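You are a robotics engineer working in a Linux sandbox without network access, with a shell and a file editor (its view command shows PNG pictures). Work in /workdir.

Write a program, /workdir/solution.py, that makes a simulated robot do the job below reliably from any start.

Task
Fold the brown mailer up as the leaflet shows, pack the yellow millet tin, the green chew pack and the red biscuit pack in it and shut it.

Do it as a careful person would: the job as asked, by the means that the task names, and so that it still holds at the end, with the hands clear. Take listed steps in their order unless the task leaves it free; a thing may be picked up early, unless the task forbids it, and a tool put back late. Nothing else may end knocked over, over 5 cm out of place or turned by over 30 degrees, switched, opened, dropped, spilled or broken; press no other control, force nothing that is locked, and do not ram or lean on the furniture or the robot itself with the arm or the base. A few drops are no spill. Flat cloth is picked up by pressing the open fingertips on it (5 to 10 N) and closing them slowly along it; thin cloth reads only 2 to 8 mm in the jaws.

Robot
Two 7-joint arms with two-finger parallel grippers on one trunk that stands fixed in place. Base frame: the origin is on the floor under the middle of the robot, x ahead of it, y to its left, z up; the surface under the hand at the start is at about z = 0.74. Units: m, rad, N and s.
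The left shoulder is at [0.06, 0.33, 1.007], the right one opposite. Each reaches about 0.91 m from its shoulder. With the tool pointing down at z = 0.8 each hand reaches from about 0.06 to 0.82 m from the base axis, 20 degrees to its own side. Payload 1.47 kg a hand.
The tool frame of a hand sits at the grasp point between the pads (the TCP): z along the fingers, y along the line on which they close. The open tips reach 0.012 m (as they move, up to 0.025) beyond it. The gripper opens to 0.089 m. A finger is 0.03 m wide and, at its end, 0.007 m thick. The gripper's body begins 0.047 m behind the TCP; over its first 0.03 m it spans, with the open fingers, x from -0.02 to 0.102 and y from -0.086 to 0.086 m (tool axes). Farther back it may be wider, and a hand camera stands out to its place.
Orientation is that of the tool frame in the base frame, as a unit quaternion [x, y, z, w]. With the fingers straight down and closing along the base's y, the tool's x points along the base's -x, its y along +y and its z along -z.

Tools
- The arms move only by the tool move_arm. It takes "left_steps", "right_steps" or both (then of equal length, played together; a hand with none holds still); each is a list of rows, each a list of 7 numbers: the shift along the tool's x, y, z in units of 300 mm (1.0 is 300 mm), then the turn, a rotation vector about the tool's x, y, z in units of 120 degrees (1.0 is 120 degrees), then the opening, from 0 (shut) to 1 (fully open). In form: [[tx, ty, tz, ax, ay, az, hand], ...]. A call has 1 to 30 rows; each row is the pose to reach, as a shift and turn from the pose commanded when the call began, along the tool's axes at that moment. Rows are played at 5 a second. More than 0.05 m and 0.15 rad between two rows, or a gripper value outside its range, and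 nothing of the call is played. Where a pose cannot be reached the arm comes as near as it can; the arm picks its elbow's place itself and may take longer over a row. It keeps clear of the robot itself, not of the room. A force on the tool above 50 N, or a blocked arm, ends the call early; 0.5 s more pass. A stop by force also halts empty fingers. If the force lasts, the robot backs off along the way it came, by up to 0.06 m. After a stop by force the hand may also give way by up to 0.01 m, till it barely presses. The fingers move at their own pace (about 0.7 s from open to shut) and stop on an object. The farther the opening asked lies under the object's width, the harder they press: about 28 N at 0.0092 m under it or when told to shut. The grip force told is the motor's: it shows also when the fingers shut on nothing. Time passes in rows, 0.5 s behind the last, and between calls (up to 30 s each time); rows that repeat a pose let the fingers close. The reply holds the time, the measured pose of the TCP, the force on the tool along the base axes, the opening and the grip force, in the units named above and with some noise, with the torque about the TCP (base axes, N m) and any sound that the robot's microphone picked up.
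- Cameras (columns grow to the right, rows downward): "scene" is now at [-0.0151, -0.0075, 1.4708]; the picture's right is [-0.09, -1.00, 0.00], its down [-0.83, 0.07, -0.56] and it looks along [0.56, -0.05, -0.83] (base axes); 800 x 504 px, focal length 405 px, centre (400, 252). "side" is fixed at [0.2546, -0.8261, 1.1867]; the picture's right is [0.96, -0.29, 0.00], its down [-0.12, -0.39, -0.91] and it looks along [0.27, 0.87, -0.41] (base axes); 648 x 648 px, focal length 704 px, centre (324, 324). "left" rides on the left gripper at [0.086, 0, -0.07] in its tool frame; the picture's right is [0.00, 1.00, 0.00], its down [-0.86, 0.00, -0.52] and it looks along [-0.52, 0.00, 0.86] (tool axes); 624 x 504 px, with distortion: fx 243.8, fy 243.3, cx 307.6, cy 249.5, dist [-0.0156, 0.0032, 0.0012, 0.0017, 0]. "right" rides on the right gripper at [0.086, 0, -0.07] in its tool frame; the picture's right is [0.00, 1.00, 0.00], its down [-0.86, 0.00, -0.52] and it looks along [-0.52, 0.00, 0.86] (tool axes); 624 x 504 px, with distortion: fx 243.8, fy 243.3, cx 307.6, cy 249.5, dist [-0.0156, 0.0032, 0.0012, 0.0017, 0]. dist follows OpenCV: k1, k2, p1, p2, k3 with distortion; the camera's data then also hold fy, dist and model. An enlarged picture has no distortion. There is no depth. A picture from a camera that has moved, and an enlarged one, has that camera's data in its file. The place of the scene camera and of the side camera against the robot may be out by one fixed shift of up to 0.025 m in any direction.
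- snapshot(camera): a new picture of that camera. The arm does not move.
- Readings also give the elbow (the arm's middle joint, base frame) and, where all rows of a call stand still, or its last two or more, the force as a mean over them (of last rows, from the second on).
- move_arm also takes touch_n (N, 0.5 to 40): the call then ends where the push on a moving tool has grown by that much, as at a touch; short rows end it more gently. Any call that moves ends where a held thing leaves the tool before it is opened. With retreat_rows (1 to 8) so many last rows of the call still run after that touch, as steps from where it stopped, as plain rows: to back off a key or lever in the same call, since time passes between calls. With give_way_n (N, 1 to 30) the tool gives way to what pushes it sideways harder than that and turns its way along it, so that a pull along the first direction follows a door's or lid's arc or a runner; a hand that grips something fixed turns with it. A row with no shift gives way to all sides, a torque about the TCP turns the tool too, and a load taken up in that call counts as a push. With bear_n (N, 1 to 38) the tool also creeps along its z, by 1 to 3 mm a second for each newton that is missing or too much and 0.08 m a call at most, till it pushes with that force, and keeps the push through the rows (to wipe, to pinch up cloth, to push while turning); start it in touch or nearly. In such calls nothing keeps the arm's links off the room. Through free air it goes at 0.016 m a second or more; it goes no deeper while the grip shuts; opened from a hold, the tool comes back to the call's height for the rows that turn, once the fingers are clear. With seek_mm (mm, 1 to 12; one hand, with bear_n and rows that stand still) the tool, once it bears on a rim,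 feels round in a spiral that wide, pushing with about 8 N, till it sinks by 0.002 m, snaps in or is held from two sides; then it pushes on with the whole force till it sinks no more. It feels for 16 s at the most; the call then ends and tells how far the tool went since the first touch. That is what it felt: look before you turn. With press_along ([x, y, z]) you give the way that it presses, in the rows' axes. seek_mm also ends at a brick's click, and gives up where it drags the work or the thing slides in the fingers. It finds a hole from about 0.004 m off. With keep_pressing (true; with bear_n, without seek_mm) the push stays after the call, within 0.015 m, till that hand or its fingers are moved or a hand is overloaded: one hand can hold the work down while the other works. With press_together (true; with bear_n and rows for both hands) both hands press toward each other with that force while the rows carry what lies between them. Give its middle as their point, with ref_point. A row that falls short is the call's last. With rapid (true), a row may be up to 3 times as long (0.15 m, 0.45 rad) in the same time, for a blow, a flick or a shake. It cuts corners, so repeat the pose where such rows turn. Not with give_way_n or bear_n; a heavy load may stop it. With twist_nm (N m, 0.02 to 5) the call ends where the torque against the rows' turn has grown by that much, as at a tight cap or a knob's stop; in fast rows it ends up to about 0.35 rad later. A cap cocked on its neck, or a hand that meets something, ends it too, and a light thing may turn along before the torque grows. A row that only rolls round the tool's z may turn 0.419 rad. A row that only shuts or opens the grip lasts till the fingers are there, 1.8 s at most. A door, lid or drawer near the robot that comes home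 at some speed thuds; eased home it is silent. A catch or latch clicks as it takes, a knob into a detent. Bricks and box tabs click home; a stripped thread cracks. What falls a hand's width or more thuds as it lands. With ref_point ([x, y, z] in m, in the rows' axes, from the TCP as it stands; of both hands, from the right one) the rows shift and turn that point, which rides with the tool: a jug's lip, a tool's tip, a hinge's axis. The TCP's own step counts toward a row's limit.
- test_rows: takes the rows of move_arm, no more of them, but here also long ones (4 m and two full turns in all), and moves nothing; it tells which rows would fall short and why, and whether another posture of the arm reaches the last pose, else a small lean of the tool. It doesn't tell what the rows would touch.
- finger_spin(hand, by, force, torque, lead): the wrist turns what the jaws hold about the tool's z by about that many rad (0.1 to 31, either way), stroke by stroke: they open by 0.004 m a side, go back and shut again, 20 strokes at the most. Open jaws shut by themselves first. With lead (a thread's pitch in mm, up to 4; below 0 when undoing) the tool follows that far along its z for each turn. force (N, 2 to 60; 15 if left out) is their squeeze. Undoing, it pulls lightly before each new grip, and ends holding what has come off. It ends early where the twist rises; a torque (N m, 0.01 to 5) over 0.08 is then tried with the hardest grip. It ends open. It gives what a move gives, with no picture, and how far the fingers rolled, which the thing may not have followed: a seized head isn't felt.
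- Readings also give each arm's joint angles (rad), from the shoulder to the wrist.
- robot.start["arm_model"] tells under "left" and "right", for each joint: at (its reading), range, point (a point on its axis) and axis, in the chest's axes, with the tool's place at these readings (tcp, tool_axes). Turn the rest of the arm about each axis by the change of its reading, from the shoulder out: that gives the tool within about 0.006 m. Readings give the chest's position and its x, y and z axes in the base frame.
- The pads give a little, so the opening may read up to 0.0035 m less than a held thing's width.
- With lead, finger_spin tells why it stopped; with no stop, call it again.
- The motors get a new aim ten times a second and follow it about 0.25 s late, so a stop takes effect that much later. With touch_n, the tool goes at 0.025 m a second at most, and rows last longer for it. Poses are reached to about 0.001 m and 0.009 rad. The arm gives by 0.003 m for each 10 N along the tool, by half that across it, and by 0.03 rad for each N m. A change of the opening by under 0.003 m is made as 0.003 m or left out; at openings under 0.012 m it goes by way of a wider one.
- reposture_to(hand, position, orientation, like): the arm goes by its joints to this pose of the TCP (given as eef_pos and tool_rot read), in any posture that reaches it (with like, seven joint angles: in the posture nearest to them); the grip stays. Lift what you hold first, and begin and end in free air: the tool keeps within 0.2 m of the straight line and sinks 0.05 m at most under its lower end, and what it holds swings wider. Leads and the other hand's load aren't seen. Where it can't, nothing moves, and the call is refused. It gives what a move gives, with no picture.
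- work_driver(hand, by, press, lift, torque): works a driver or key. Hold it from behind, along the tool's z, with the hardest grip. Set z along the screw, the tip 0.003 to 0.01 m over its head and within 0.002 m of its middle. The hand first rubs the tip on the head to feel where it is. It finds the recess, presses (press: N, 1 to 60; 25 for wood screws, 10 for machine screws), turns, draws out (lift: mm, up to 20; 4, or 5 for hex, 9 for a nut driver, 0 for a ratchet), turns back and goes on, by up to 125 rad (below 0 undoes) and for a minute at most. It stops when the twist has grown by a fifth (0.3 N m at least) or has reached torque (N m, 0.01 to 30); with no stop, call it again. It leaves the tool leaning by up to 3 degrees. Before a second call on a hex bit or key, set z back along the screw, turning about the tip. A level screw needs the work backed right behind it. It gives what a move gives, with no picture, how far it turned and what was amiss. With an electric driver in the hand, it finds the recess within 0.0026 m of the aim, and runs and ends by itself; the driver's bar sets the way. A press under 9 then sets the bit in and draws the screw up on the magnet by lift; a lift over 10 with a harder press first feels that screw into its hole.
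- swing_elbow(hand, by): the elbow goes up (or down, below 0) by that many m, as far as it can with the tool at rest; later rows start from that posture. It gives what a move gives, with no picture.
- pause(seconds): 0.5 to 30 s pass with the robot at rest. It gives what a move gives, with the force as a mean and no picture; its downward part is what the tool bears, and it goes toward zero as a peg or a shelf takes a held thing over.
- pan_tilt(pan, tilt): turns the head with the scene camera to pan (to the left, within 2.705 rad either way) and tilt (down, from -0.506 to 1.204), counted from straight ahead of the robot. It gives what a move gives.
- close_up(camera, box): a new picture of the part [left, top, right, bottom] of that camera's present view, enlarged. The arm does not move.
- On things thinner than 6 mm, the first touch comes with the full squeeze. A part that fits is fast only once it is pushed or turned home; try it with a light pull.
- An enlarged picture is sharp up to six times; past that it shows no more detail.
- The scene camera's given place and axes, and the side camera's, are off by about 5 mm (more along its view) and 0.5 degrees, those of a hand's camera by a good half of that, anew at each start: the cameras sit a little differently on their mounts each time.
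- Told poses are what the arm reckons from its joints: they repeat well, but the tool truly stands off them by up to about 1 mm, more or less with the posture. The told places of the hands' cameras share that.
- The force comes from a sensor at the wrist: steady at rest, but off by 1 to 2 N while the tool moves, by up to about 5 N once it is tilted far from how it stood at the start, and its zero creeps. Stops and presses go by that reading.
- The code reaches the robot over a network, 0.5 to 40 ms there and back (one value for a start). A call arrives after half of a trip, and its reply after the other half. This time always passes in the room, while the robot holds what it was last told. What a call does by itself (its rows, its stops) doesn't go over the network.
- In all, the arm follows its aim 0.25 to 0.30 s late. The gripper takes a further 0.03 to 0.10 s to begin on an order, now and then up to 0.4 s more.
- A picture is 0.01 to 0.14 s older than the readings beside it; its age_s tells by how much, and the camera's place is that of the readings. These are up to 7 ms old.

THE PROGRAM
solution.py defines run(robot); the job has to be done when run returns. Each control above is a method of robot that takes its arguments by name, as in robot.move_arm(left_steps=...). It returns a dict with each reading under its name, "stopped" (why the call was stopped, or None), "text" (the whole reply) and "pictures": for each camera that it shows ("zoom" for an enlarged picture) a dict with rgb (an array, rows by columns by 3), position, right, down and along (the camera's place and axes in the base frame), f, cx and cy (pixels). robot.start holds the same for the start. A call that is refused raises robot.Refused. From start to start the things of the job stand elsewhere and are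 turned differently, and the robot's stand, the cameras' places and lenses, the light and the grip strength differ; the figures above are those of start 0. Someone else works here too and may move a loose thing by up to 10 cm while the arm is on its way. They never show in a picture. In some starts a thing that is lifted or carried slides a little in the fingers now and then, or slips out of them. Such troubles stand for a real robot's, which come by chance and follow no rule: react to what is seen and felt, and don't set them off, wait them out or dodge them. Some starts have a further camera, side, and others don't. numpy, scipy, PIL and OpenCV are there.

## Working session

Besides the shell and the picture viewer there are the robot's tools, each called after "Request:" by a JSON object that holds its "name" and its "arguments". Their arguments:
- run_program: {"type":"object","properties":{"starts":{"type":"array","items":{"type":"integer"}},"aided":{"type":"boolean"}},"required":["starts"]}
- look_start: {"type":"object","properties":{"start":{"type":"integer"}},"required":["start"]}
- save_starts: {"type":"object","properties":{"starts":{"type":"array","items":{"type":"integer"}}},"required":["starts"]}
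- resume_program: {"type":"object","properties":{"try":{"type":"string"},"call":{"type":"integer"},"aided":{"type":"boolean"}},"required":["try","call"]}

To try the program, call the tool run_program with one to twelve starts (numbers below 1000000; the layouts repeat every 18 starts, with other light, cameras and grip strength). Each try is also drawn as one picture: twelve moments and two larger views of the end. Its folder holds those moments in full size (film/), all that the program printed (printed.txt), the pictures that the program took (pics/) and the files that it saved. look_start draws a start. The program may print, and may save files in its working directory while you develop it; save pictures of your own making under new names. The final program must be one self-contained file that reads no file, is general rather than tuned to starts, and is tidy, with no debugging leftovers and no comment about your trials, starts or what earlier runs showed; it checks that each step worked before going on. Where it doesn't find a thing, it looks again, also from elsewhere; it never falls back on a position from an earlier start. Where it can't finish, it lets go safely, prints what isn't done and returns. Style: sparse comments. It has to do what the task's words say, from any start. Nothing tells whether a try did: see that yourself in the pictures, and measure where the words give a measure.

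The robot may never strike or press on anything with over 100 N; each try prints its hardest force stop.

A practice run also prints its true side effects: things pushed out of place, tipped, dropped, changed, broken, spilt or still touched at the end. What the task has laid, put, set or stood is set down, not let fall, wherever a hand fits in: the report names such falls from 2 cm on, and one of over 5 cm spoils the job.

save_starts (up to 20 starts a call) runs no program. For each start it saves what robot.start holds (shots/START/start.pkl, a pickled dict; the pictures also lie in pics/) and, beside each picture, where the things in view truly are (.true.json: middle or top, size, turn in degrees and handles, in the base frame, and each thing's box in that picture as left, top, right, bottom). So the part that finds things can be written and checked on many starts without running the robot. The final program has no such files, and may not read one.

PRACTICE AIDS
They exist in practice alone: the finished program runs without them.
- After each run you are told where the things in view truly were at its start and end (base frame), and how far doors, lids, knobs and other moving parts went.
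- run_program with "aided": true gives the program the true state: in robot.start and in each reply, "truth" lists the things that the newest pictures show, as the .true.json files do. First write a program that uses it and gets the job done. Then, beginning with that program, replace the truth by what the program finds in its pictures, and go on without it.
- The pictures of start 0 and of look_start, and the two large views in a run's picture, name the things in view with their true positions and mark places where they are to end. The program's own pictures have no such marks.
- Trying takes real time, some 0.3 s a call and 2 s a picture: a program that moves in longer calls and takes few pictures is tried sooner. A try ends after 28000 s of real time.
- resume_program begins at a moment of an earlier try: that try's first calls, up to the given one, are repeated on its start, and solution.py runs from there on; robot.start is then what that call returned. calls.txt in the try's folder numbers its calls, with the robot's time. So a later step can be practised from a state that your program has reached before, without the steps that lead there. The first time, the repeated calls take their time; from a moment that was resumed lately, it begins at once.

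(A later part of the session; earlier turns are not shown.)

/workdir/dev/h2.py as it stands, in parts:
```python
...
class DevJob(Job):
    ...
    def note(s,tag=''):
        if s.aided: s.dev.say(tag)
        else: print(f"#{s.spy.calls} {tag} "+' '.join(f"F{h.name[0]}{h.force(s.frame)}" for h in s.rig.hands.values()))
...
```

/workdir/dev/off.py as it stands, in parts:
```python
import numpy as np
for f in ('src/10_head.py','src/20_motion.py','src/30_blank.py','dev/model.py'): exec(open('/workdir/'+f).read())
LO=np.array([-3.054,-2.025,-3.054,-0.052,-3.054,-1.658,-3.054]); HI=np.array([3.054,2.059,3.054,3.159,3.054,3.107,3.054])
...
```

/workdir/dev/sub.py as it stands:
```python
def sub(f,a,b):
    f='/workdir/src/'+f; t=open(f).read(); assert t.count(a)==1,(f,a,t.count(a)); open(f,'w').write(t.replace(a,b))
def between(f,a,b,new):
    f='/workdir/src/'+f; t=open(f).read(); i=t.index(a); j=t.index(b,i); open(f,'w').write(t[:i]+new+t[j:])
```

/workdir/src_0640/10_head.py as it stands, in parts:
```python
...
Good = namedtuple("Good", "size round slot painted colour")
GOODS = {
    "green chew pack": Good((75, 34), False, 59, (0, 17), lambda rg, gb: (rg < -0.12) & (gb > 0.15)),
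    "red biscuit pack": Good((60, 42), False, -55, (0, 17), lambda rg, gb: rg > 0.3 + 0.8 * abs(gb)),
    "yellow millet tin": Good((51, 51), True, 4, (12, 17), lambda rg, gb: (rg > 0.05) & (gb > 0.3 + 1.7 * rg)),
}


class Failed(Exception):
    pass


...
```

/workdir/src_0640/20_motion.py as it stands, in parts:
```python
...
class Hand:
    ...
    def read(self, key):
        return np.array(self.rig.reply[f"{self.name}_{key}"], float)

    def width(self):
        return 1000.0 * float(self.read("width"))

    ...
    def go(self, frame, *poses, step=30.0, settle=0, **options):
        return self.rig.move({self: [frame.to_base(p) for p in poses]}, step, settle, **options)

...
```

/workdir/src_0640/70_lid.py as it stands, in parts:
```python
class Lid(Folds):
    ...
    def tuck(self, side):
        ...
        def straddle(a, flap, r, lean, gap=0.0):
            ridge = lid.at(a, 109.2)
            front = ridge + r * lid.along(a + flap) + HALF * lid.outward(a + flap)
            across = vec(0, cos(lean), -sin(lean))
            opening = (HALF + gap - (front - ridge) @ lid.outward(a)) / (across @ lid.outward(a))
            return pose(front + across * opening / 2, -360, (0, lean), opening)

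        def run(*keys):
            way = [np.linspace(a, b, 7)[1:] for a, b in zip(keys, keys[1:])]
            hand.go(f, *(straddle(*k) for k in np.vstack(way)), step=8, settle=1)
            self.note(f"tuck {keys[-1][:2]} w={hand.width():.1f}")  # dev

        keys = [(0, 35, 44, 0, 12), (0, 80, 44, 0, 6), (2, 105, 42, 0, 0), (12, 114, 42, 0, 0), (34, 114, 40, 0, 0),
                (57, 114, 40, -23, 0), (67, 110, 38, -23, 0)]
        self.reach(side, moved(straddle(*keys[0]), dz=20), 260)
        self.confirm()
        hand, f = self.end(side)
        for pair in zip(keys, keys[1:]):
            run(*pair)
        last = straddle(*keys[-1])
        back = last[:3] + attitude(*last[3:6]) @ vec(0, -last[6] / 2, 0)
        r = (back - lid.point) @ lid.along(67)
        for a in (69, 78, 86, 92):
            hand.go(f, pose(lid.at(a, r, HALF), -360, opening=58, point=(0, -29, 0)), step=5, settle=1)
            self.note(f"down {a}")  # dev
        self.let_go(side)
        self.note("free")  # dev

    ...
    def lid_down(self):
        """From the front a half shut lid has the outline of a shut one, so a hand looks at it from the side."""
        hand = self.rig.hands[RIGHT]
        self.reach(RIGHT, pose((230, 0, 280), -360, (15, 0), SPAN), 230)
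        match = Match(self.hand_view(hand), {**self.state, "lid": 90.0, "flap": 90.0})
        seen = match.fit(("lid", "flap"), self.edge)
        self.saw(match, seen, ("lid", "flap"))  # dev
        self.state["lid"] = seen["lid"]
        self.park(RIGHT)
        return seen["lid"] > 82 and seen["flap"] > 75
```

```bash
cd /workdir; python3 - <<'E'
exec(open('/workdir/dev/sub.py').read())
between('10_head.py','GOODS = {','class Failed','''GOODS = {
    "yellow millet tin": Good((51, 51), True, -50, (12, 17), lambda rg, gb: (rg > 0.05) & (gb > 0.3 + 1.7 * rg)),
    "green chew pack": Good((75, 34), False, 59, (0, 17), lambda rg, gb: (rg < -0.12) & (gb > 0.15)),
    "red biscuit pack": Good((60, 42), False, 9, (0, 17), lambda rg, gb: rg > 0.3 + 0.8 * abs(gb)),
}


''')
sub('70_lid.py','seen["flap"] > 75','seen["flap"] > 65')
between('70_lid.py','        def run(*keys):','        keys = [(0, 35','')
sub('70_lid.py','''        for pair in zip(keys, keys[1:]):
            run(*pair)
''','''        for start, goal in zip(keys, keys[1:]):
            hand.go(f, *(straddle(*key) for key in np.linspace(start, goal, 7)[1:]), step=8, settle=1)
            self.note(f"tuck {goal[:2]} w={hand.width():.1f}")  # dev
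''')
E
./mk.sh dev; python3 -m pyflakes --version; python3 -m pycodestyle --version; cat runs/080_start312/printed.txt; grep -h "put dz\|inside\|nudge " runs/080_start31[2-6]/log.txt | cut -c1-200
```

```text
1773 solution.py
0@22 1@44 2@94 3@131 4@161 5@183 6@206 7@245 8@281 9@302 10@332 11@353 12@358 13@376 14@401 14@424 The mailer is folded, packed and shut.
END 434  [array([61.6, -6.3, 11. ]), array([-57.4,  -3.5,  11. ]), array([ 3.6, -3.4, 11. ])]
#38 put dz=-2.3 w=50.3 d[-0.1 -0.1]/-0.3 
#296 put dz=2.1 w=33.6 d[0.9 1. ]/0.9 
#326 put dz=0.2 w=40.9 d[1.3 1.9]/1.1 
#347 put dz=4.5 w=50.3 d[1.8 1.2]/0.1 
#355 inside v46 gre[61.6 -3.3 91.4]e[1.8 3. ] red[-55.9  -2.9  89.8]e[0.2 0.6] yel[ 2.9 -2.1 89.4]e[0.  1.3]
#34 put dz=-1.2 w=50.8 d[ 0.2 -0.3]/0.3 
#52 put dz=-1.6 w=40.7 d[ 0.1 -0.6]/0.1 
#321 put dz=1.6 w=33.7 d[0.7 1.1]/0.8 
#346 put dz=0.9 w=40.7 d[0.8 1.7]/0.9  !q7r-3.0
#367 put dz=4.5 w=49.9 d[1.1 1.3]/0.1 
#375 inside v48 gre[61.4 -3.9 89.9]e[2.  1.2] red[-56.9  -3.1  89.8]e[-1.3  0.2] yel[ 3.5 -0.9 89.7]e[ 1.1 -0.2]
#32 put dz=-1.4 w=41.2 d[-1.6 -2.7]/-0.1 
#48 put dz=0.0 w=33.5 d[-1.6 -2.7]/-0.1 
#319 put dz=1.0 w=33.5 d[-1.3 -0.8]/0.5 
#347 put dz=0.6 w=41.2 d[-0.7 -0.9]/0.2  !q7r-3.1 !r:body-lid4
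#369 put dz=5.3 w=50.5 d[-0.3 -0.1]/-0.5 
#377 inside v48 gre[ 61.1   0.8 267.7]e[1.  0.6] red[-55.5   0.8  91.2]e[-0.6  0.4] yel[ 3.7 -2.2 89.7]e[-0.3 -0.5]
#35 put dz=-2.1 w=49.9 d[0.  0.6]/0.0 
#323 put dz=0.9 w=33.5 d[1.7 0.5]/0.6  Fr[-1.  -0.8  0.7]
#346 put dz=-0.9 w=41.0 d[1.8 0.5]/0.5  Fr[1.4 0.1 0.1] !q7r-2.9
#367 put dz=4.4 w=50.7 d[2.2 0.8]/-0.5 
#375 inside v47 gre[60.1  0.2 89.8]e[1.5 0.5] red[-56.3   2.   90.2]e[-0.   0.1] yel[ 2.2 -3.2 89.7]e[-0.4 -0.5]
#34 put dz=-0.2 w=33.6 d[-1.2  0.2]/-0.2 
#291 put dz=1.9 w=33.6 d[0.1 1.8]/0.7 
#314 put dz=0.3 w=40.8 d[0.  1.8]/0.9  !q7r-2.9
#335 put dz=-2.6 w=50.4 d[0.7 1.9]/-0.2 
#343 inside v42 gre[65.6 -2.6 91.6]e[0.7 1.8] red[-61.   -4.8 269.9]e[-1.   0.4] yel[ 4.6 -3.4 90.2]e[0.6 0.9]
#347 nudge 66 -3 by -7 0 z=22.5 d[0.7 0. ]/0.3  Fr[ 1.  -0.6  4.5]
#351 inside v43 gre[63.9 -3.  91.2]e[0.8 1.3] red[-61.6  -5.  269.5]e[-0.7  0.8] yel[ 4.2 -3.1 90. ]e[0.1 0.4]
#354 nudge -62 -5 by 7 0 z=21.4 d[-0.9  0.3]/0.1  Fr[0.3 1.1 2.8]
#358 inside v44 gre[63.6 -3.4 91. ]e[0.6 1.4] red[-58.8  -4.5  89.9]e[-0.9  1.1] yel[ 3.8 -3.3 89.8]e[-0.3  0.5]
python3.13: No module named pyflakes
python3.13: No module named pycodestyle
```

Request:
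{"name": "run_program", "arguments": {"starts": [324,325,326,327,328,329], "aided": true}}

```text
start 324: the program ran to its end; ended at 792 s after 414 calls; force stops 0; side effects: none; picture: runs/081_start324/film.png
truly, at the start (base frame, m): brown mailer middle [0.453, -0.07, 0.741], turned -69.0 degrees; yellow millet tin middle [0.6, 0.274, 0.748], turned 97.0 degrees; brown mailer inside top [0.457, -0.068, 0.743], turned -69.0 degrees; green chew pack middle [0.386, -0.354, 0.748], turned 30.0 degrees; red biscuit pack middle [0.571, -0.404, 0.748], turned -151.0 degrees; brown mailer left wall top middle [0.393, 0.087, 0.741], turned to 0.0 degrees (shut 90.0, open 0.0); brown mailer left outer wall middle [0.406, 0.053, 0.741], turned to -0.0 degrees (shut 90.0, open 0.0); brown mailer left inner wall middle [0.38, 0.12, 0.741], turned to 0.0 degrees (shut 90.0, open 0.0); brown mailer left front ear middle [0.328, 0.011, 0.741], turned to -0.0 degrees (shut 90.0, open 0.0); brown mailer left back ear middle [0.493, 0.074, 0.741], turned to 0.0 degrees (shut 90.0, open 0.0); brown mailer right front ear middle [0.414, -0.213, 0.741], turned to -0.0 degrees (shut 90.0, open 0.0); brown mailer right inner wall middle [0.527, -0.26, 0.741], turned to 0.0 degrees (shut 90.0, open 0.0); brown mailer right wall top middle [0.514, -0.226, 0.741], turned to 0.0 degrees (shut 90.0, open 0.0); brown mailer front wall middle [0.37, -0.102, 0.741], turned to 0.0 degrees (shut 90.0, open 0.0); brown mailer back wall middle [0.537, -0.037, 0.741], turned to -0.0 degrees (shut 90.0, open 0.0); brown mailer right outer wall middle [0.501, -0.192, 0.741], turned to -0.0 degrees (shut 90.0, open 0.0)
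truly, at the end (base frame, m): brown mailer middle [0.509, 0.0, 0.741], turned -90.0 degrees; yellow millet tin middle [0.51, 0.052, 0.751], turned -81.0 degrees; brown mailer inside top [0.513, 0.0, 0.743], turned -90.0 degrees; green chew pack middle [0.507, -0.06, 0.751], turned 178.0 degrees; red biscuit pack middle [0.51, -0.009, 0.751], turned -1.0 degrees; brown mailer right wall top middle [0.51, -0.096, 0.808], turned to 90.3 degrees (shut 90.0, open 0.0); brown mailer left wall top middle [0.509, 0.095, 0.808], turned to 90.0 degrees (shut 90.0, open 0.0); brown mailer right front ear middle [0.478, -0.096, 0.773], turned to 89.5 degrees (shut 90.0, open 0.0); brown mailer right outer wall middle [0.51, -0.099, 0.775], turned to 89.6 degrees (shut 90.0, open 0.0); brown mailer right lid wing middle [0.51, -0.087, 0.783], turned to 90.4 degrees (shut 90.0, open 0.0); brown mailer right inner wall middle [0.51, -0.092, 0.775], turned to 89.0 degrees (shut 90.0, open 0.0); brown mailer left front ear middle [0.477, 0.095, 0.773], turned to 89.5 degrees (shut 90.0, open 0.0); brown mailer left outer wall middle [0.509, 0.098, 0.775], turned to 89.6 degrees (shut 90.0, open 0.0); brown mailer left lid wing middle [0.509, 0.087, 0.783], turned to 89.8 degrees (shut 90.0, open 0.0); brown mailer right back ear middle [0.541, -0.095, 0.773], turned to 89.5 degrees (shut 90.0, open 0.0); brown mailer left inner wall middle [0.509, 0.091, 0.775], turned to 89.3 degrees (shut 90.0, open 0.0)
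truly, parts that move: brown mailer left wall top turns from 90 (shut) to 0 (open) degrees: 0 at the start, -0.6 to 96.4 on the way, 90 at the end; brown mailer left outer wall turns from 90 (shut) to 0 (open) degrees: -0 at the start, -0 to 90.4 on the way, 89.6 at the end; brown mailer left inner wall turns from 90 (shut) to 0 (open) degrees: 0 at the start, 0 to 108.9 on the way, 89.3 at the end; brown mailer left front ear turns from 90 (shut) to 0 (open) degrees: -0 at the start, -13.5 to 167.4 on the way, 89.5 at the end; brown mailer left back ear turns from 90 (shut) to 0 (open) degrees: 0 at the start, -13.2 to 159.5 on the way, 89.5 at the end; brown mailer right front ear turns from 90 (shut) to 0 (open) degrees: -0 at the start, -13.5 to 167.8 on the way, 89.5 at the end; brown mailer right inner wall turns from 90 (shut) to 0 (open) degrees: 0 at the start, -0.1 to 107.3 on the way, 89 at the end; brown mailer right wall top turns from 90 (shut) to 0 (open) degrees: 0 at the start, 0 to 99.4 on the way, 90.3 at the end
0@20 1@40 2@88 3@128 4@158 5@180 6@203 7@242 8@278 9@299 10@320 11@343 12@348 13@366 #391 look v47 0.95 at 507,1,-90 err[-1.3  1.1]/0.4 Lwing=96/90 | flap=54 Lwing=96
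14@391 The mailer is folded, packed and shut.
END 414  [array([-52.3,   0.9,  11. ]), array([59.7, -2.6, 11. ]), array([ 8.7,  0.6, 11. ])]

start 325: the program ran to its end; ended at 822 s after 431 calls; force stops 0; side effects: none; picture: runs/081_start325/film.png
truly, at the start (base frame, m): brown mailer middle [0.512, -0.081, 0.741], turned -59.0 degrees; yellow millet tin middle [0.528, 0.185, 0.748], turned 78.0 degrees; brown mailer inside top [0.516, -0.079, 0.743], turned -59.0 degrees; green chew pack middle [0.645, -0.358, 0.748], turned 148.0 degrees; red biscuit pack middle [0.742, -0.332, 0.748], turned -37.0 degrees; brown mailer right front ear middle [0.498, -0.229, 0.741], turned to -0.0 degrees (shut 90.0, open 0.0); brown mailer left inner wall middle [0.408, 0.094, 0.741], turned to 0.0 degrees (shut 90.0, open 0.0); brown mailer left wall top middle [0.426, 0.063, 0.741], turned to 0.0 degrees (shut 90.0, open 0.0); brown mailer left outer wall middle [0.445, 0.032, 0.741], turned to -0.0 degrees (shut 90.0, open 0.0); brown mailer left back ear middle [0.527, 0.067, 0.741], turned to 0.0 degrees (shut 90.0, open 0.0); brown mailer front wall middle [0.436, -0.127, 0.741], turned to 0.0 degrees (shut 90.0, open 0.0); brown mailer right wall top middle [0.598, -0.225, 0.741], turned to 0.0 degrees (shut 90.0, open 0.0); brown mailer right outer wall middle [0.58, -0.194, 0.741], turned to -0.0 degrees (shut 90.0, open 0.0); brown mailer right inner wall middle [0.617, -0.256, 0.741], turned to 0.0 degrees (shut 90.0, open 0.0); brown mailer left lid wing middle [0.608, 0.106, 0.741], turned to 0.0 degrees (shut 90.0, open 0.0); brown mailer left front ear middle [0.375, -0.023, 0.741], turned to -0.0 degrees (shut 90.0, open 0.0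)
truly, at the end (base frame, m): brown mailer middle [0.507, 0.001, 0.741], turned -90.0 degrees; yellow millet tin middle [0.506, 0.052, 0.751], turned -100.0 degrees; brown mailer inside top [0.511, 0.001, 0.743], turned -90.0 degrees; green chew pack middle [0.501, -0.062, 0.751], turned -1.0 degrees; red biscuit pack middle [0.503, -0.01, 0.751], turned 179.0 degrees; brown mailer right wall top middle [0.507, -0.095, 0.808], turned to 89.5 degrees (shut 90.0, open 0.0); brown mailer left wall top middle [0.507, 0.096, 0.808], turned to 88.2 degrees (shut 90.0, open 0.0); brown mailer right front ear middle [0.475, -0.094, 0.773], turned to 89.5 degrees (shut 90.0, open 0.0); brown mailer right outer wall middle [0.507, -0.098, 0.775], turned to 89.6 degrees (shut 90.0, open 0.0); brown mailer right lid wing middle [0.507, -0.086, 0.783], turned to 90.5 degrees (shut 90.0, open 0.0); brown mailer right inner wall middle [0.507, -0.091, 0.775], turned to 89.9 degrees (shut 90.0, open 0.0); brown mailer left front ear middle [0.475, 0.096, 0.773], turned to 89.5 degrees (shut 90.0, open 0.0); brown mailer left lid wing middle [0.507, 0.088, 0.783], turned to 89.1 degrees (shut 90.0, open 0.0); brown mailer left outer wall middle [0.507, 0.099, 0.775], turned to 89.6 degrees (shut 90.0, open 0.0); brown mailer right back ear middle [0.537, -0.095, 0.773], turned to 89.5 degrees (shut 90.0, open 0.0); brown mailer left inner wall middle [0.507, 0.092, 0.775], turned to 91.2 degrees (shut 90.0, open 0.0)
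truly, parts that move: brown mailer right front ear turns from 90 (shut) to 0 (open) degrees: -0 at the start, -14.4 to 168.1 on the way, 89.5 at the end; brown mailer left inner wall turns from 90 (shut) to 0 (open) degrees: 0 at the start, 0 to 109.4 on the way, 91.2 at the end; brown mailer left wall top turns from 90 (shut) to 0 (open) degrees: 0 at the start, -0.6 to 94.2 on the way, 88.2 at the end; brown mailer left outer wall turns from 90 (shut) to 0 (open) degrees: -0 at the start, -0 to 90.4 on the way, 89.6 at the end; brown mailer left back ear turns from 90 (shut) to 0 (open) degrees: 0 at the start, -13.2 to 159.8 on the way, 89.5 at the end; brown mailer front wall turns from 90 (shut) to 0 (open) degrees: 0 at the start, 0 to 144 on the way, 89.2 at the end; brown mailer right wall top turns from 90 (shut) to 0 (open) degrees: 0 at the start, 0 to 99.4 on the way, 89.5 at the end; brown mailer right outer wall turns from 90 (shut) to 0 (open) degrees: -0 at the start, -0 to 90.4 on the way, 89.6 at the end
0@20 1@58 2@110 3@147 4@177 5@199 6@222 7@260 8@295 9@316 10@337 11@360 12@365 13@383 14@408 The mailer is folded, packed and shut.
END 431  [array([-51.3,  -1. ,  11. ]), array([62.7, -6. , 11. ]), array([10.7, -4. , 11. ])]

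start 326: the program ran to its end; ended at 754 s after 380 calls; force stops 0; side effects: treat tin was dropped, not set down; picture: runs/081_start326/film.png
truly, at the start (base frame, m): brown mailer middle [0.56, -0.095, 0.741], turned -96.0 degrees; yellow millet tin middle [0.591, 0.289, 0.748], turned 29.0 degrees; brown mailer inside top [0.564, -0.095, 0.743], turned -96.0 degrees; green chew pack middle [0.502, -0.398, 0.748], turned -148.0 degrees; red biscuit pack middle [0.663, -0.316, 0.748], turned -102.0 degrees; brown mailer left front ear middle [0.485, 0.034, 0.741], turned to -0.0 degrees (shut 90.0, open 0.0); brown mailer left inner wall middle [0.582, 0.107, 0.741], turned to 0.0 degrees (shut 90.0, open 0.0); brown mailer left wall top middle [0.578, 0.072, 0.741], turned to 0.0 degrees (shut 90.0, open 0.0); brown mailer right front ear middle [0.459, -0.205, 0.741], turned to -0.0 degrees (shut 90.0, open 0.0); brown mailer left outer wall middle [0.574, 0.036, 0.741], turned to -0.0 degrees (shut 90.0, open 0.0); brown mailer right wall top middle [0.542, -0.262, 0.741], turned to 0.0 degrees (shut 90.0, open 0.0); brown mailer right outer wall middle [0.546, -0.226, 0.741], turned to -0.0 degrees (shut 90.0, open 0.0); brown mailer right inner wall middle [0.538, -0.297, 0.741], turned to 0.0 degrees (shut 90.0, open 0.0); brown mailer front wall middle [0.471, -0.085, 0.741], turned to 0.0 degrees (shut 90.0, open 0.0); brown mailer left back ear middle [0.66, 0.015, 0.741], turned to 0.0 degrees (shut 90.0, open 0.0); brown mailer right back ear middle [0.635, -0.224, 0.741], turned to 0.0 degrees (shut 90.0, open 0.0)
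truly, at the end (base frame, m): brown mailer middle [0.52, 0.02, 0.741], turned -96.0 degrees; yellow millet tin middle [0.498, -0.046, 0.752], turned 127.0 degrees; brown mailer inside top [0.524, 0.02, 0.743], turned -96.0 degrees; green chew pack middle [0.502, -0.398, 0.748], turned -148.0 degrees; red biscuit pack middle [0.661, -0.426, 0.748], turned -102.0 degrees; brown mailer left wall top middle [0.536, 0.158, 0.797], turned to 44.1 degrees (shut 90.0, open 0.0); brown mailer left inner wall middle [0.532, 0.127, 0.81], turned to 66.2 degrees (shut 90.0, open 0.0); brown mailer right lid wing middle [0.59, -0.1, 0.86], turned to 5.0 degrees (shut 90.0, open 0.0); brown mailer left lid wing middle [0.617, 0.121, 0.859], turned to -0.0 degrees (shut 90.0, open 0.0); brown mailer left front ear middle [0.492, 0.121, 0.778], turned to 84.5 degrees (shut 90.0, open 0.0); brown mailer right inner wall middle [0.498, -0.181, 0.755], turned to 0.7 degrees (shut 90.0, open 0.0); brown mailer left outer wall middle [0.533, 0.138, 0.768], turned to 51.6 degrees (shut 90.0, open 0.0); brown mailer right wall top middle [0.502, -0.146, 0.75], turned to 0.6 degrees (shut 90.0, open 0.0); brown mailer left back ear middle [0.57, 0.114, 0.778], turned to 82.0 degrees (shut 90.0, open 0.0); brown mailer right front ear middle [0.471, -0.071, 0.778], turned to 87.4 degrees (shut 90.0, open 0.0); brown mailer right outer wall middle [0.506, -0.11, 0.745], turned to 6.7 degrees (shut 90.0, open 0.0)
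truly, parts that move: brown mailer left front ear turns from 90 (shut) to 0 (open) degrees: -0 at the start, -9.9 to 169.2 on the way, 84.5 at the end; brown mailer left inner wall turns from 90 (shut) to 0 (open) degrees: 0 at the start, 0 to 127.6 on the way, 66.2 at the end; brown mailer left wall top turns from 90 (shut) to 0 (open) degrees: 0 at the start, -0.6 to 98.2 on the way, 44.1 at the end; brown mailer right front ear turns from 90 (shut) to 0 (open) degrees: -0 at the start, -9.9 to 167.6 on the way, 87.4 at the end; brown mailer left outer wall turns from 90 (shut) to 0 (open) degrees: -0 at the start, -0.1 to 91.6 on the way, 51.6 at the end; brown mailer right wall top turns from 90 (shut) to 0 (open) degrees: 0 at the start, 0 to 0.7 on the way, 0.6 at the end; brown mailer right outer wall turns from 90 (shut) to 0 (open) degrees: -0 at the start, -0 to 9.2 on the way, 6.7 at the end; brown mailer right inner wall turns from 90 (shut) to 0 (open) degrees: 0 at the start, -0.1 to 0.8 on the way, 0.7 at the end
0@20 making room: the yellow millet tin slipped out of the fingers
0@58 #59 find v10 yellow millet tin [654.2 373.8   0. ] err[207.2 122.8]
1@62 2@102 #160 look v18 0.96 at 472,-42,-89 err[-0.2 -4.5]/1.4 back=51/43 | back=51
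3@160 4@191 5@213 6@236 rolling the left wall: the inner wall does not go down
#274 look v28 0.88 at 516,18,-94 err[ 4.3 -2.2]/3.3 LfE=18/73 Linner=0/70 Ltop=3/36 RfE=90/68 Louter=75/35 LbE=63/82 RbE=90/65 | back=72 front=81 Louter=75 Ltop=3 Linner=0 LbE=63 LfE=18
6@274 #278 look v29 0.89 at 516,19,-94 err[ 4.1 -3.6]/2.9 RfE=90/68 LbE=63/82 back=69/76 | back=69 front=78
rolling the left wall: the inner wall does not go down
#299 look v30 0.91 at 520,19,-95 err[ 2.6 -1.4]/1.6 LfE=24/85 Linner=0/66 Ltop=3/44 RfE=90/68 Louter=81/51 LbE=60/82 | back=75 front=78 Louter=81 Ltop=3 Linner=0 LbE=60 LfE=24
6@299 rolling the left wall: the inner wall does not go down
6@326 rolling the left wall: the inner wall does not go down
6@353 rolling the left wall: the inner wall does not go down
Traceback (most recent call last):
  File "solution.py", line 1536, in work
    raise Failed(f"{step.name} does not work")
<run_path>.Failed: rolling the left wall does not work

Stopped, as rolling the left wall does not work. Not done: rolling the left wall, rolling the right wall, packing the yellow millet tin, packing the green chew pack, packing the red biscuit pack, moving the goods off the walls, folding the right wing, folding the left wing and the flap, shutting the lid.
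END 380 LfE=84 Linner=66 Ltop=44 Louter=52 Rtop=1 Router=7 Rinner=1 front=77 LbE=82 RbE=84 back=77 Rwing=5 lid=-1 flap=-0 Lwing=-0 [array([ 68. , -14.5,  12. ]), array([417.4,  28.7,   8. ]), array([427.5, 189.9,   8. ])]

start 327: the program ran to its end; ended at 841 s after 443 calls; force stops 0; side effects: none; picture: runs/081_start327/film.png
truly, at the start (base frame, m): brown mailer middle [0.443, 0.041, 0.741], turned -84.0 degrees; yellow millet tin middle [0.595, 0.308, 0.748], turned -132.0 degrees; brown mailer inside top [0.447, 0.041, 0.743], turned -84.0 degrees; green chew pack middle [0.476, -0.309, 0.748], turned 0.0 degrees; red biscuit pack middle [0.684, -0.163, 0.748], turned -49.0 degrees; brown mailer left wall top middle [0.425, 0.207, 0.741], turned to 0.0 degrees (shut 90.0, open 0.0); brown mailer left inner wall middle [0.421, 0.243, 0.741], turned to 0.0 degrees (shut 90.0, open 0.0); brown mailer left back ear middle [0.517, 0.17, 0.741], turned to 0.0 degrees (shut 90.0, open 0.0); brown mailer left outer wall middle [0.429, 0.171, 0.741], turned to -0.0 degrees (shut 90.0, open 0.0); brown mailer left lid wing middle [0.607, 0.171, 0.741], turned to 0.0 degrees (shut 90.0, open 0.0); brown mailer left front ear middle [0.342, 0.15, 0.741], turned to -0.0 degrees (shut 90.0, open 0.0); brown mailer back wall middle [0.532, 0.05, 0.741], turned to -0.0 degrees (shut 90.0, open 0.0); brown mailer lid middle [0.619, 0.06, 0.741], turned to -0.0 degrees (shut 90.0, open 0.0); brown mailer right inner wall middle [0.465, -0.162, 0.741], turned to 0.0 degrees (shut 90.0, open 0.0); brown mailer front wall middle [0.354, 0.031, 0.741], turned to -0.0 degrees (shut 90.0, open 0.0); brown mailer right wall top middle [0.461, -0.126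, 0.741], turned to 0.0 degrees (shut 90.0, open 0.0)
truly, at the end (base frame, m): brown mailer middle [0.512, -0.001, 0.741], turned -88.0 degrees; yellow millet tin middle [0.512, 0.05, 0.751], turned 41.0 degrees; brown mailer inside top [0.516, -0.001, 0.743], turned -88.0 degrees; green chew pack middle [0.511, -0.06, 0.751], turned 180.0 degrees; red biscuit pack middle [0.513, -0.008, 0.751], turned -179.0 degrees; brown mailer right wall top middle [0.515, -0.096, 0.807], turned to 90.9 degrees (shut 90.0, open 0.0); brown mailer left wall top middle [0.509, 0.094, 0.808], turned to 89.9 degrees (shut 90.0, open 0.0); brown mailer right front ear middle [0.484, -0.097, 0.773], turned to 89.5 degrees (shut 90.0, open 0.0); brown mailer right outer wall middle [0.516, -0.1, 0.775], turned to 89.6 degrees (shut 90.0, open 0.0); brown mailer right lid wing middle [0.515, -0.088, 0.783], turned to 90.1 degrees (shut 90.0, open 0.0); brown mailer right inner wall middle [0.515, -0.093, 0.775], turned to 88.5 degrees (shut 90.0, open 0.0); brown mailer left front ear middle [0.477, 0.093, 0.773], turned to 89.5 degrees (shut 90.0, open 0.0); brown mailer left outer wall middle [0.509, 0.097, 0.775], turned to 89.6 degrees (shut 90.0, open 0.0); brown mailer left lid wing middle [0.509, 0.086, 0.783], turned to 89.6 degrees (shut 90.0, open 0.0); brown mailer right back ear middle [0.546, -0.095, 0.773], turned to 89.5 degrees (shut 90.0, open 0.0); brown mailer left inner wall middle [0.509, 0.09, 0.775], turned to 89.5 degrees (shut 90.0, open 0.0)
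truly, parts that move: brown mailer left wall top turns from 90 (shut) to 0 (open) degrees: 0 at the start, -0.6 to 97.7 on the way, 89.9 at the end; brown mailer left inner wall turns from 90 (shut) to 0 (open) degrees: 0 at the start, 0 to 109.3 on the way, 89.5 at the end; brown mailer left back ear turns from 90 (shut) to 0 (open) degrees: 0 at the start, -14.1 to 159.6 on the way, 89.5 at the end; brown mailer left outer wall turns from 90 (shut) to 0 (open) degrees: -0 at the start, -0 to 90.4 on the way, 89.6 at the end; brown mailer left lid wing turns from 90 (shut) to 0 (open) degrees: 0 at the start, -0.1 to 171.7 on the way, 89.6 at the end; brown mailer left front ear turns from 90 (shut) to 0 (open) degrees: -0 at the start, -13.9 to 167.5 on the way, 89.5 at the end; brown mailer back wall turns from 90 (shut) to 0 (open) degrees: -0 at the start, -0 to 143.7 on the way, 91.2 at the end; brown mailer lid turns from 90 (shut) to 0 (open) degrees: -0 at the start, -4 to 88.8 on the way, 88.8 at the end
0@20 1@76 2@117 3@153 4@183 5@205 6@228 7@268 8@303 9@324 10@345 11@372 12@377 13@395 14@420 The mailer is folded, packed and shut.
END 443  [array([-51. ,   1.5,  11. ]), array([58.9, -3.4, 11. ]), array([ 7. ,  0.4, 11. ])]

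start 328: the program ran to its end; ended at 863 s after 454 calls; force stops 0; side effects: none; picture: runs/081_start328/film.png
truly, at the start (base frame, m): brown mailer middle [0.493, 0.005, 0.741], turned -80.0 degrees; yellow millet tin middle [0.658, 0.289, 0.748], turned -5.0 degrees; brown mailer inside top [0.497, 0.005, 0.743], turned -80.0 degrees; green chew pack middle [0.63, -0.179, 0.748], turned 116.0 degrees; red biscuit pack middle [0.618, -0.366, 0.748], turned -173.0 degrees; brown mailer left wall top middle [0.464, 0.17, 0.741], turned to 0.0 degrees (shut 90.0, open 0.0); brown mailer left inner wall middle [0.458, 0.205, 0.741], turned to 0.0 degrees (shut 90.0, open 0.0); brown mailer left outer wall middle [0.471, 0.134, 0.741], turned to -0.0 degrees (shut 90.0, open 0.0); brown mailer left front ear middle [0.386, 0.108, 0.741], turned to -0.0 degrees (shut 90.0, open 0.0); brown mailer left back ear middle [0.559, 0.138, 0.741], turned to 0.0 degrees (shut 90.0, open 0.0); brown mailer right front ear middle [0.427, -0.129, 0.741], turned to -0.0 degrees (shut 90.0, open 0.0); brown mailer right inner wall middle [0.528, -0.196, 0.741], turned to 0.0 degrees (shut 90.0, open 0.0); brown mailer right wall top middle [0.522, -0.161, 0.741], turned to 0.0 degrees (shut 90.0, open 0.0); brown mailer right outer wall middle [0.516, -0.125, 0.741], turned to -0.0 degrees (shut 90.0, open 0.0); brown mailer front wall middle [0.405, -0.01, 0.741], turned to 0.0 degrees (shut 90.0, open 0.0); brown mailer back wall middle [0.582, 0.02, 0.741], turned to -0.0 degrees (shut 90.0, open 0.0)
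truly, at the end (base frame, m): brown mailer middle [0.507, 0.001, 0.741], turned -90.0 degrees; yellow millet tin middle [0.508, 0.053, 0.751], turned 172.0 degrees; brown mailer inside top [0.511, 0.001, 0.743], turned -90.0 degrees; green chew pack middle [0.505, -0.06, 0.751], turned 178.0 degrees; red biscuit pack middle [0.506, -0.009, 0.751], turned -1.0 degrees; brown mailer right wall top middle [0.508, -0.095, 0.807], turned to 90.6 degrees (shut 90.0, open 0.0); brown mailer left wall top middle [0.506, 0.096, 0.808], turned to 89.3 degrees (shut 90.0, open 0.0); brown mailer right front ear middle [0.476, -0.095, 0.773], turned to 89.5 degrees (shut 90.0, open 0.0); brown mailer right outer wall middle [0.508, -0.098, 0.775], turned to 89.6 degrees (shut 90.0, open 0.0); brown mailer right lid wing middle [0.508, -0.086, 0.783], turned to 90.2 degrees (shut 90.0, open 0.0); brown mailer right inner wall middle [0.508, -0.091, 0.775], turned to 88.7 degrees (shut 90.0, open 0.0); brown mailer left front ear middle [0.474, 0.095, 0.773], turned to 89.5 degrees (shut 90.0, open 0.0); brown mailer left outer wall middle [0.506, 0.099, 0.775], turned to 89.6 degrees (shut 90.0, open 0.0); brown mailer left lid wing middle [0.507, 0.088, 0.783], turned to 89.7 degrees (shut 90.0, open 0.0); brown mailer left inner wall middle [0.506, 0.092, 0.775], turned to 90.1 degrees (shut 90.0, open 0.0); brown mailer right back ear middle [0.539, -0.094, 0.773], turned to 89.5 degrees (shut 90.0, open 0.0)
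truly, parts that move: brown mailer left wall top turns from 90 (shut) to 0 (open) degrees: 0 at the start, -0.5 to 96 on the way, 89.3 at the end; brown mailer left inner wall turns from 90 (shut) to 0 (open) degrees: 0 at the start, 0 to 109.4 on the way, 90.1 at the end; brown mailer left outer wall turns from 90 (shut) to 0 (open) degrees: -0 at the start, -0 to 90.4 on the way, 89.6 at the end; brown mailer left front ear turns from 90 (shut) to 0 (open) degrees: -0 at the start, -13.1 to 167.5 on the way, 89.5 at the end; brown mailer left back ear turns from 90 (shut) to 0 (open) degrees: 0 at the start, -12.5 to 159.8 on the way, 89.5 at the end; brown mailer right front ear turns from 90 (shut) to 0 (open) degrees: -0 at the start, -13.1 to 167.7 on the way, 89.5 at the end; brown mailer right inner wall turns from 90 (shut) to 0 (open) degrees: 0 at the start, -0.1 to 109.5 on the way, 88.7 at the end; brown mailer right wall top turns from 90 (shut) to 0 (open) degrees: 0 at the start, 0 to 99.4 on the way, 90.6 at the end
0@20 making room: stopped in row 5 (right hand): the held thing left the tool; the commanded pose is now the measured one
0@57 1@82 2@131 3@168 4@198 5@220 6@243 7@280 8@316 9@337 10@360 11@383 12@388 13@406 14@431 The mailer is folded, packed and shut.
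END 454  [array([-52.3,   1.4,  11. ]), array([60.6, -2.5, 11. ]), array([ 9.7, -1.1, 11. ])]

start 329: the program ran to its end; ended at 825 s after 427 calls; force stops 0; side effects: none; picture: runs/081_start329/film.png
truly, at the start (base frame, m): brown mailer middle [0.557, -0.012, 0.741], turned -50.0 degrees; yellow millet tin middle [0.484, 0.37, 0.748], turned 56.0 degrees; brown mailer inside top [0.56, -0.009, 0.743], turned -50.0 degrees; green chew pack middle [0.596, -0.335, 0.748], turned 160.0 degrees; red biscuit pack middle [0.744, -0.271, 0.748], turned 94.0 degrees; brown mailer left inner wall middle [0.426, 0.144, 0.741], turned to 0.0 degrees (shut 90.0, open 0.0); brown mailer left wall top middle [0.449, 0.116, 0.741], turned to -0.0 degrees (shut 90.0, open 0.0); brown mailer left outer wall middle [0.472, 0.089, 0.741], turned to -0.0 degrees (shut 90.0, open 0.0); brown mailer left back ear middle [0.547, 0.137, 0.741], turned to 0.0 degrees (shut 90.0, open 0.0); brown mailer left front ear middle [0.412, 0.023, 0.741], turned to -0.0 degrees (shut 90.0, open 0.0); brown mailer right front ear middle [0.567, -0.161, 0.741], turned to -0.0 degrees (shut 90.0, open 0.0); brown mailer front wall middle [0.489, -0.07, 0.741], turned to 0.0 degrees (shut 90.0, open 0.0); brown mailer left lid wing middle [0.621, 0.188, 0.741], turned to 0.0 degrees (shut 90.0, open 0.0); brown mailer back wall middle [0.626, 0.046, 0.741], turned to -0.0 degrees (shut 90.0, open 0.0); brown mailer right outer wall middle [0.642, -0.112, 0.741], turned to -0.0 degrees (shut 90.0, open 0.0); brown mailer right wall top middle [0.665, -0.14, 0.741], turned to 0.0 degrees (shut 90.0, open 0.0)
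truly, at the end (base frame, m): brown mailer middle [0.507, 0.002, 0.741], turned -90.0 degrees; yellow millet tin middle [0.51, 0.055, 0.751], turned -127.0 degrees; brown mailer inside top [0.511, 0.002, 0.743], turned -90.0 degrees; green chew pack middle [0.507, -0.058, 0.751], turned -1.0 degrees; red biscuit pack middle [0.509, -0.007, 0.751], turned 179.0 degrees; brown mailer right wall top middle [0.508, -0.094, 0.807], turned to 91.1 degrees (shut 90.0, open 0.0); brown mailer left wall top middle [0.506, 0.097, 0.808], turned to 89.7 degrees (shut 90.0, open 0.0); brown mailer right front ear middle [0.476, -0.094, 0.773], turned to 89.5 degrees (shut 90.0, open 0.0); brown mailer right outer wall middle [0.508, -0.097, 0.775], turned to 89.6 degrees (shut 90.0, open 0.0); brown mailer right lid wing middle [0.508, -0.085, 0.783], turned to 90.4 degrees (shut 90.0, open 0.0); brown mailer right inner wall middle [0.508, -0.09, 0.775], turned to 88.3 degrees (shut 90.0, open 0.0); brown mailer left front ear middle [0.474, 0.096, 0.773], turned to 89.5 degrees (shut 90.0, open 0.0); brown mailer left outer wall middle [0.506, 0.1, 0.775], turned to 89.6 degrees (shut 90.0, open 0.0); brown mailer left lid wing middle [0.507, 0.089, 0.783], turned to 89.4 degrees (shut 90.0, open 0.0); brown mailer left inner wall middle [0.506, 0.093, 0.775], turned to 89.6 degrees (shut 90.0, open 0.0); brown mailer right back ear middle [0.538, -0.093, 0.773], turned to 89.5 degrees (shut 90.0, open 0.0)
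truly, parts that move: brown mailer left inner wall turns from 90 (shut) to 0 (open) degrees: 0 at the start, 0 to 110 on the way, 89.6 at the end; brown mailer left wall top turns from 90 (shut) to 0 (open) degrees: -0 at the start, -0.6 to 98 on the way, 89.7 at the end; brown mailer left outer wall turns from 90 (shut) to 0 (open) degrees: -0 at the start, -0.1 to 90.4 on the way, 89.6 at the end; brown mailer left back ear turns from 90 (shut) to 0 (open) degrees: 0 at the start, -10.6 to 158.9 on the way, 89.5 at the end; brown mailer left front ear turns from 90 (shut) to 0 (open) degrees: -0 at the start, -15 to 168.8 on the way, 89.5 at the end; brown mailer right front ear turns from 90 (shut) to 0 (open) degrees: -0 at the start, -15 to 169.1 on the way, 89.5 at the end; brown mailer front wall turns from 90 (shut) to 0 (open) degrees: 0 at the start, 0 to 144.3 on the way, 89.2 at the end; brown mailer left lid wing turns from 90 (shut) to 0 (open) degrees: 0 at the start, -0.1 to 172 on the way, 89.4 at the end
0@20 1@40 2@98 3@141 4@172 5@194 6@217 7@255 8@292 9@313 10@334 11@356 12@361 13@379 14@404 #425 look v51 0.97 at 499,1,-88 err[ 0.1 -7.5]/2.1  | lid=96 flap=96
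The mailer is folded, packed and shut.
END 427  [array([-53.3,   3.4,  11. ]), array([59.7, -0.5, 11. ]), array([ 8.7,  1.9, 11. ])]
```

```bash
cd /workdir; sed -n 1,45p runs/081_start326/log.txt | cut -c1-230; sed -n 18,64p runs/081_start326/calls.txt | cut -c1-200
```

```text
#20 survey 0.99 [np.float64(0.98), np.float64(0.97)] [  9.8  -1.5 -11.3] [array([ 0.9, -0.8, -2.8]), array([-0.1,  0.8, -2.9])] d[  6.4 -22.1]/-0.2 
#20 CHECK d[ 0.  -0.5]/0.2 
#BEGIN 0 20 making room {'first': 0, 'edge': 401.0, 'mend': ([[0.9999813422410571, 0.006108614390678758, 0.0], [-0.006108614390678758, 0.9999813422410571, 0.0], [0.0, 0.0, 1.0]], [-11.758382544630422, -2.1073248767345234, -11.2516
#21 find v0 yellow millet tin [588.8 288.9   0. ] err[-2.2 -0.1]
#22 find v1 green chew pack None
#23 find v2 green chew pack [ 503.  -399.1   31.8] err[ 1.  -1.1]
#24 find v3 red biscuit pack [ 664.4 -316.8   78.1] err[ 1.4 -0.8]
#26 find v4 red biscuit pack [ 663. -311.   78.] err[0. 5.]
#29 took red biscuit pack w=41.2 grip=7.2 d[-0.  -0.2]/-0.1 
  >>#33 stopped in row 6 (right hand): the force on the tool changed by as much as was asked; the commanded pose now lies on the row's line, as far along as the tool got
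#33 put dz=-1.1 w=41.2 d[-0.  -0.2]/-0.1 
#36 find v5 yellow millet tin [588.9 288.8   0. ] err[-2.1 -0.2]
#37 find v6 green chew pack [ 502.9 -399.2   31.6] err[ 0.9 -1.2]
#38 find v7 red biscuit pack [ 661.5 -429.    77.2] err[ 0.5 -3. ]
#44 find v8 yellow millet tin [593.2 286.7   0. ] err[ 2.2 -2.3]
#47 took yellow millet tin w=49.7 grip=5.3 d[-0.1 -0.4]/0.0 
  >>#51 stopped in row 6 (left hand): the force on the tool changed by as much as was asked; the commanded pose now lies on the row's line, as far along as the tool got
making room: the yellow millet tin slipped out of the fingers
#51 CHECK failed d[-0.1 -0.3]/0.0 
#58 look v9 0.98 at 560,-95,-96 err[0.1 0.3]/-0.1  | 
#58 CHECK d[-0.1 -0.3]/0.1 
#BEGIN 0 58 making room {'first': 0, 'edge': 401.0, 'mend': ([[0.9999813422410571, 0.006108614390678758, 0.0], [-0.006108614390678758, 0.9999813422410571, 0.0], [0.0, 0.0, 1.0]], [-11.758382544630422, -2.1073248767345234, -11.2516
#59 find v10 yellow millet tin [654.2 373.8   0. ] err[207.2 122.8]
#60 find v11 green chew pack [ 502.7 -398.7   31.8] err[ 0.7 -0.7]
#61 find v12 red biscuit pack [ 661.3 -429.4   78.1] err[ 0.3 -3.4]
#62 look v13 0.98 at 560,-95,-96 err[0.1 0.3]/-0.1  | 
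#62 CHECK d[-0.1 -0.3]/0.1 
#BEGIN 1 62 raising the front wall {'first': 1, 'edge': 401.0, 'mend': ([[0.9999813422410571, 0.006108614390678758, 0.0], [-0.006108614390678758, 0.9999813422410571, 0.0], [0.0, 0.0, 1.0]], [-11.758382544630422, -2.107324876734523
#62 line [-84.9  60. ] 6.3 d[-0.1 -0.3]/0.1 
#73 dragged ((135, 0), (-135, 0)) -2 by [-97.6  69. ] 9 d[-4.  -1.7]/0.5  Fr[2.8 1.8 6.1] Fl[1.7 2.8 8.1]
#75 look v14 0.96 at 479,-40,-89 err[0.  0.2]/-0.1  | 
#75 line [-3.5 -0.7] -1.3 d[-0.  -0.2]/0.1 
#84 look v15 0.97 at 479,-40,-89 err[-1.4  0.1]/0.2  | 
#89 carry 8 rad=4.5 tan=1.8 d[1.4 0.5]/0.5 front=7 Fr[ 0.7 -4.7 -1.2] Fl[-0.4 -0.4 17.4]
#91 carry 16 rad=3.7 tan=3.8 d[1.6 1.3]/0.7 front=13 Fr[ 1.9 -4.6 -2.6] Fl[ 0.1  0.6 17.1]
#93 carry 26 rad=5.0 tan=4.5 d[1.4 2.5]/0.9 tilt1 front=21 Fr[ 2.5 -6.5 -1.9] Fl[-0.2  2.1 16.6]
#94 carry 38 rad=5.4 tan=4.0 d[1.4 2.9]/0.9 front=36 Fr[ 2.1 -6.8  0.2] Fl[ 0.1  2.7 15.3]
#96 carry 55 rad=3.5 tan=3.7 d[1.4 2.9]/0.9 front=54 Fr[ 1.6 -5.   0.7] Fl[ 0.2  2.6 15.3]
#97 carry 92 rad=-0.1 tan=3.1 d[1.4 2.9]/0.9 front=95 Fr[-0.4 -3.1  0. ] Fl[-0.   2.4 15.6]
#102 look v16 0.96 at 482,-40,-88 err[-1.3  0.5]/-0.1  | front=45
#102 CHECK d[ 1.3 -0.5]/0.1 front=46
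#BEGIN 2 102 raising the back wall {'first': 2, 'edge': 401.0, 'mend': ([[0.9999813422410571, 0.006108614390678758, 0.0], [-0.006108614390678758, 0.9999813422410571, 0.0], [0.0, 0.0, 1.0]], [-11.758382544630422, -2.107324876734523
#106 look v17 0.98 at 482,-40,-88 err[-1.1  0.5]/-0.0  | 
#113 carry 1 rad=5.7 tan=0.3 d[ 1.1 -0.9]/-0.2  Fr[ 2.1  5.7 -0.2] Fl[-0.1 -0.6 16.4] !l:link-front1
#114 carry 2.5 rad=5.5 tan=0.5 d[ 1.1 -0.9]/-0.2 back=1 Fr[ 2.2  5.5 -0.3] Fl[-0.2 -0.6 16.5] !l:link-front1
18 34.1 s move_arm
19 34.5 s snapshot
20 34.5 s close_up
21 35.0 s close_up
22 35.1 s close_up
23 35.3 s close_up
24 35.5 s close_up
25 39.8 s move_arm
26 39.8 s snapshot
27 41.1 s move_arm
28 42.7 s move_arm
29 44.7 s move_arm
30 46.1 s move_arm
31 47.7 s move_arm
32 49.3 s move_arm
33 51.0 s move_arm
34 52.6 s move_arm
35 54.5 s move_arm
36 54.6 s close_up
37 54.8 s close_up
38 55.0 s close_up
39 57.6 s move_arm
40 58.6 s reposture_to
41 60.4 s move_arm
42 62.4 s reposture_to
43 65.2 s move_arm
44 65.2 s snapshot
45 66.5 s move_arm
46 68.1 s move_arm
47 70.1 s move_arm
48 71.5 s move_arm
49 72.9 s move_arm
50 74.5 s move_arm
51 76.4 s move_arm
52 76.4 s close_up
53 76.5 s close_up
54 77.9 s move_arm
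55 79.3 s move_arm
56 81.7 s move_arm
57 82.5 s reposture_to
58 82.5 s close_up
59 82.8 s close_up
60 83.0 s close_up
61 83.2 s close_up
62 83.4 s close_up
63 84.6 s move_arm
64 86.9 s reposture_to
```

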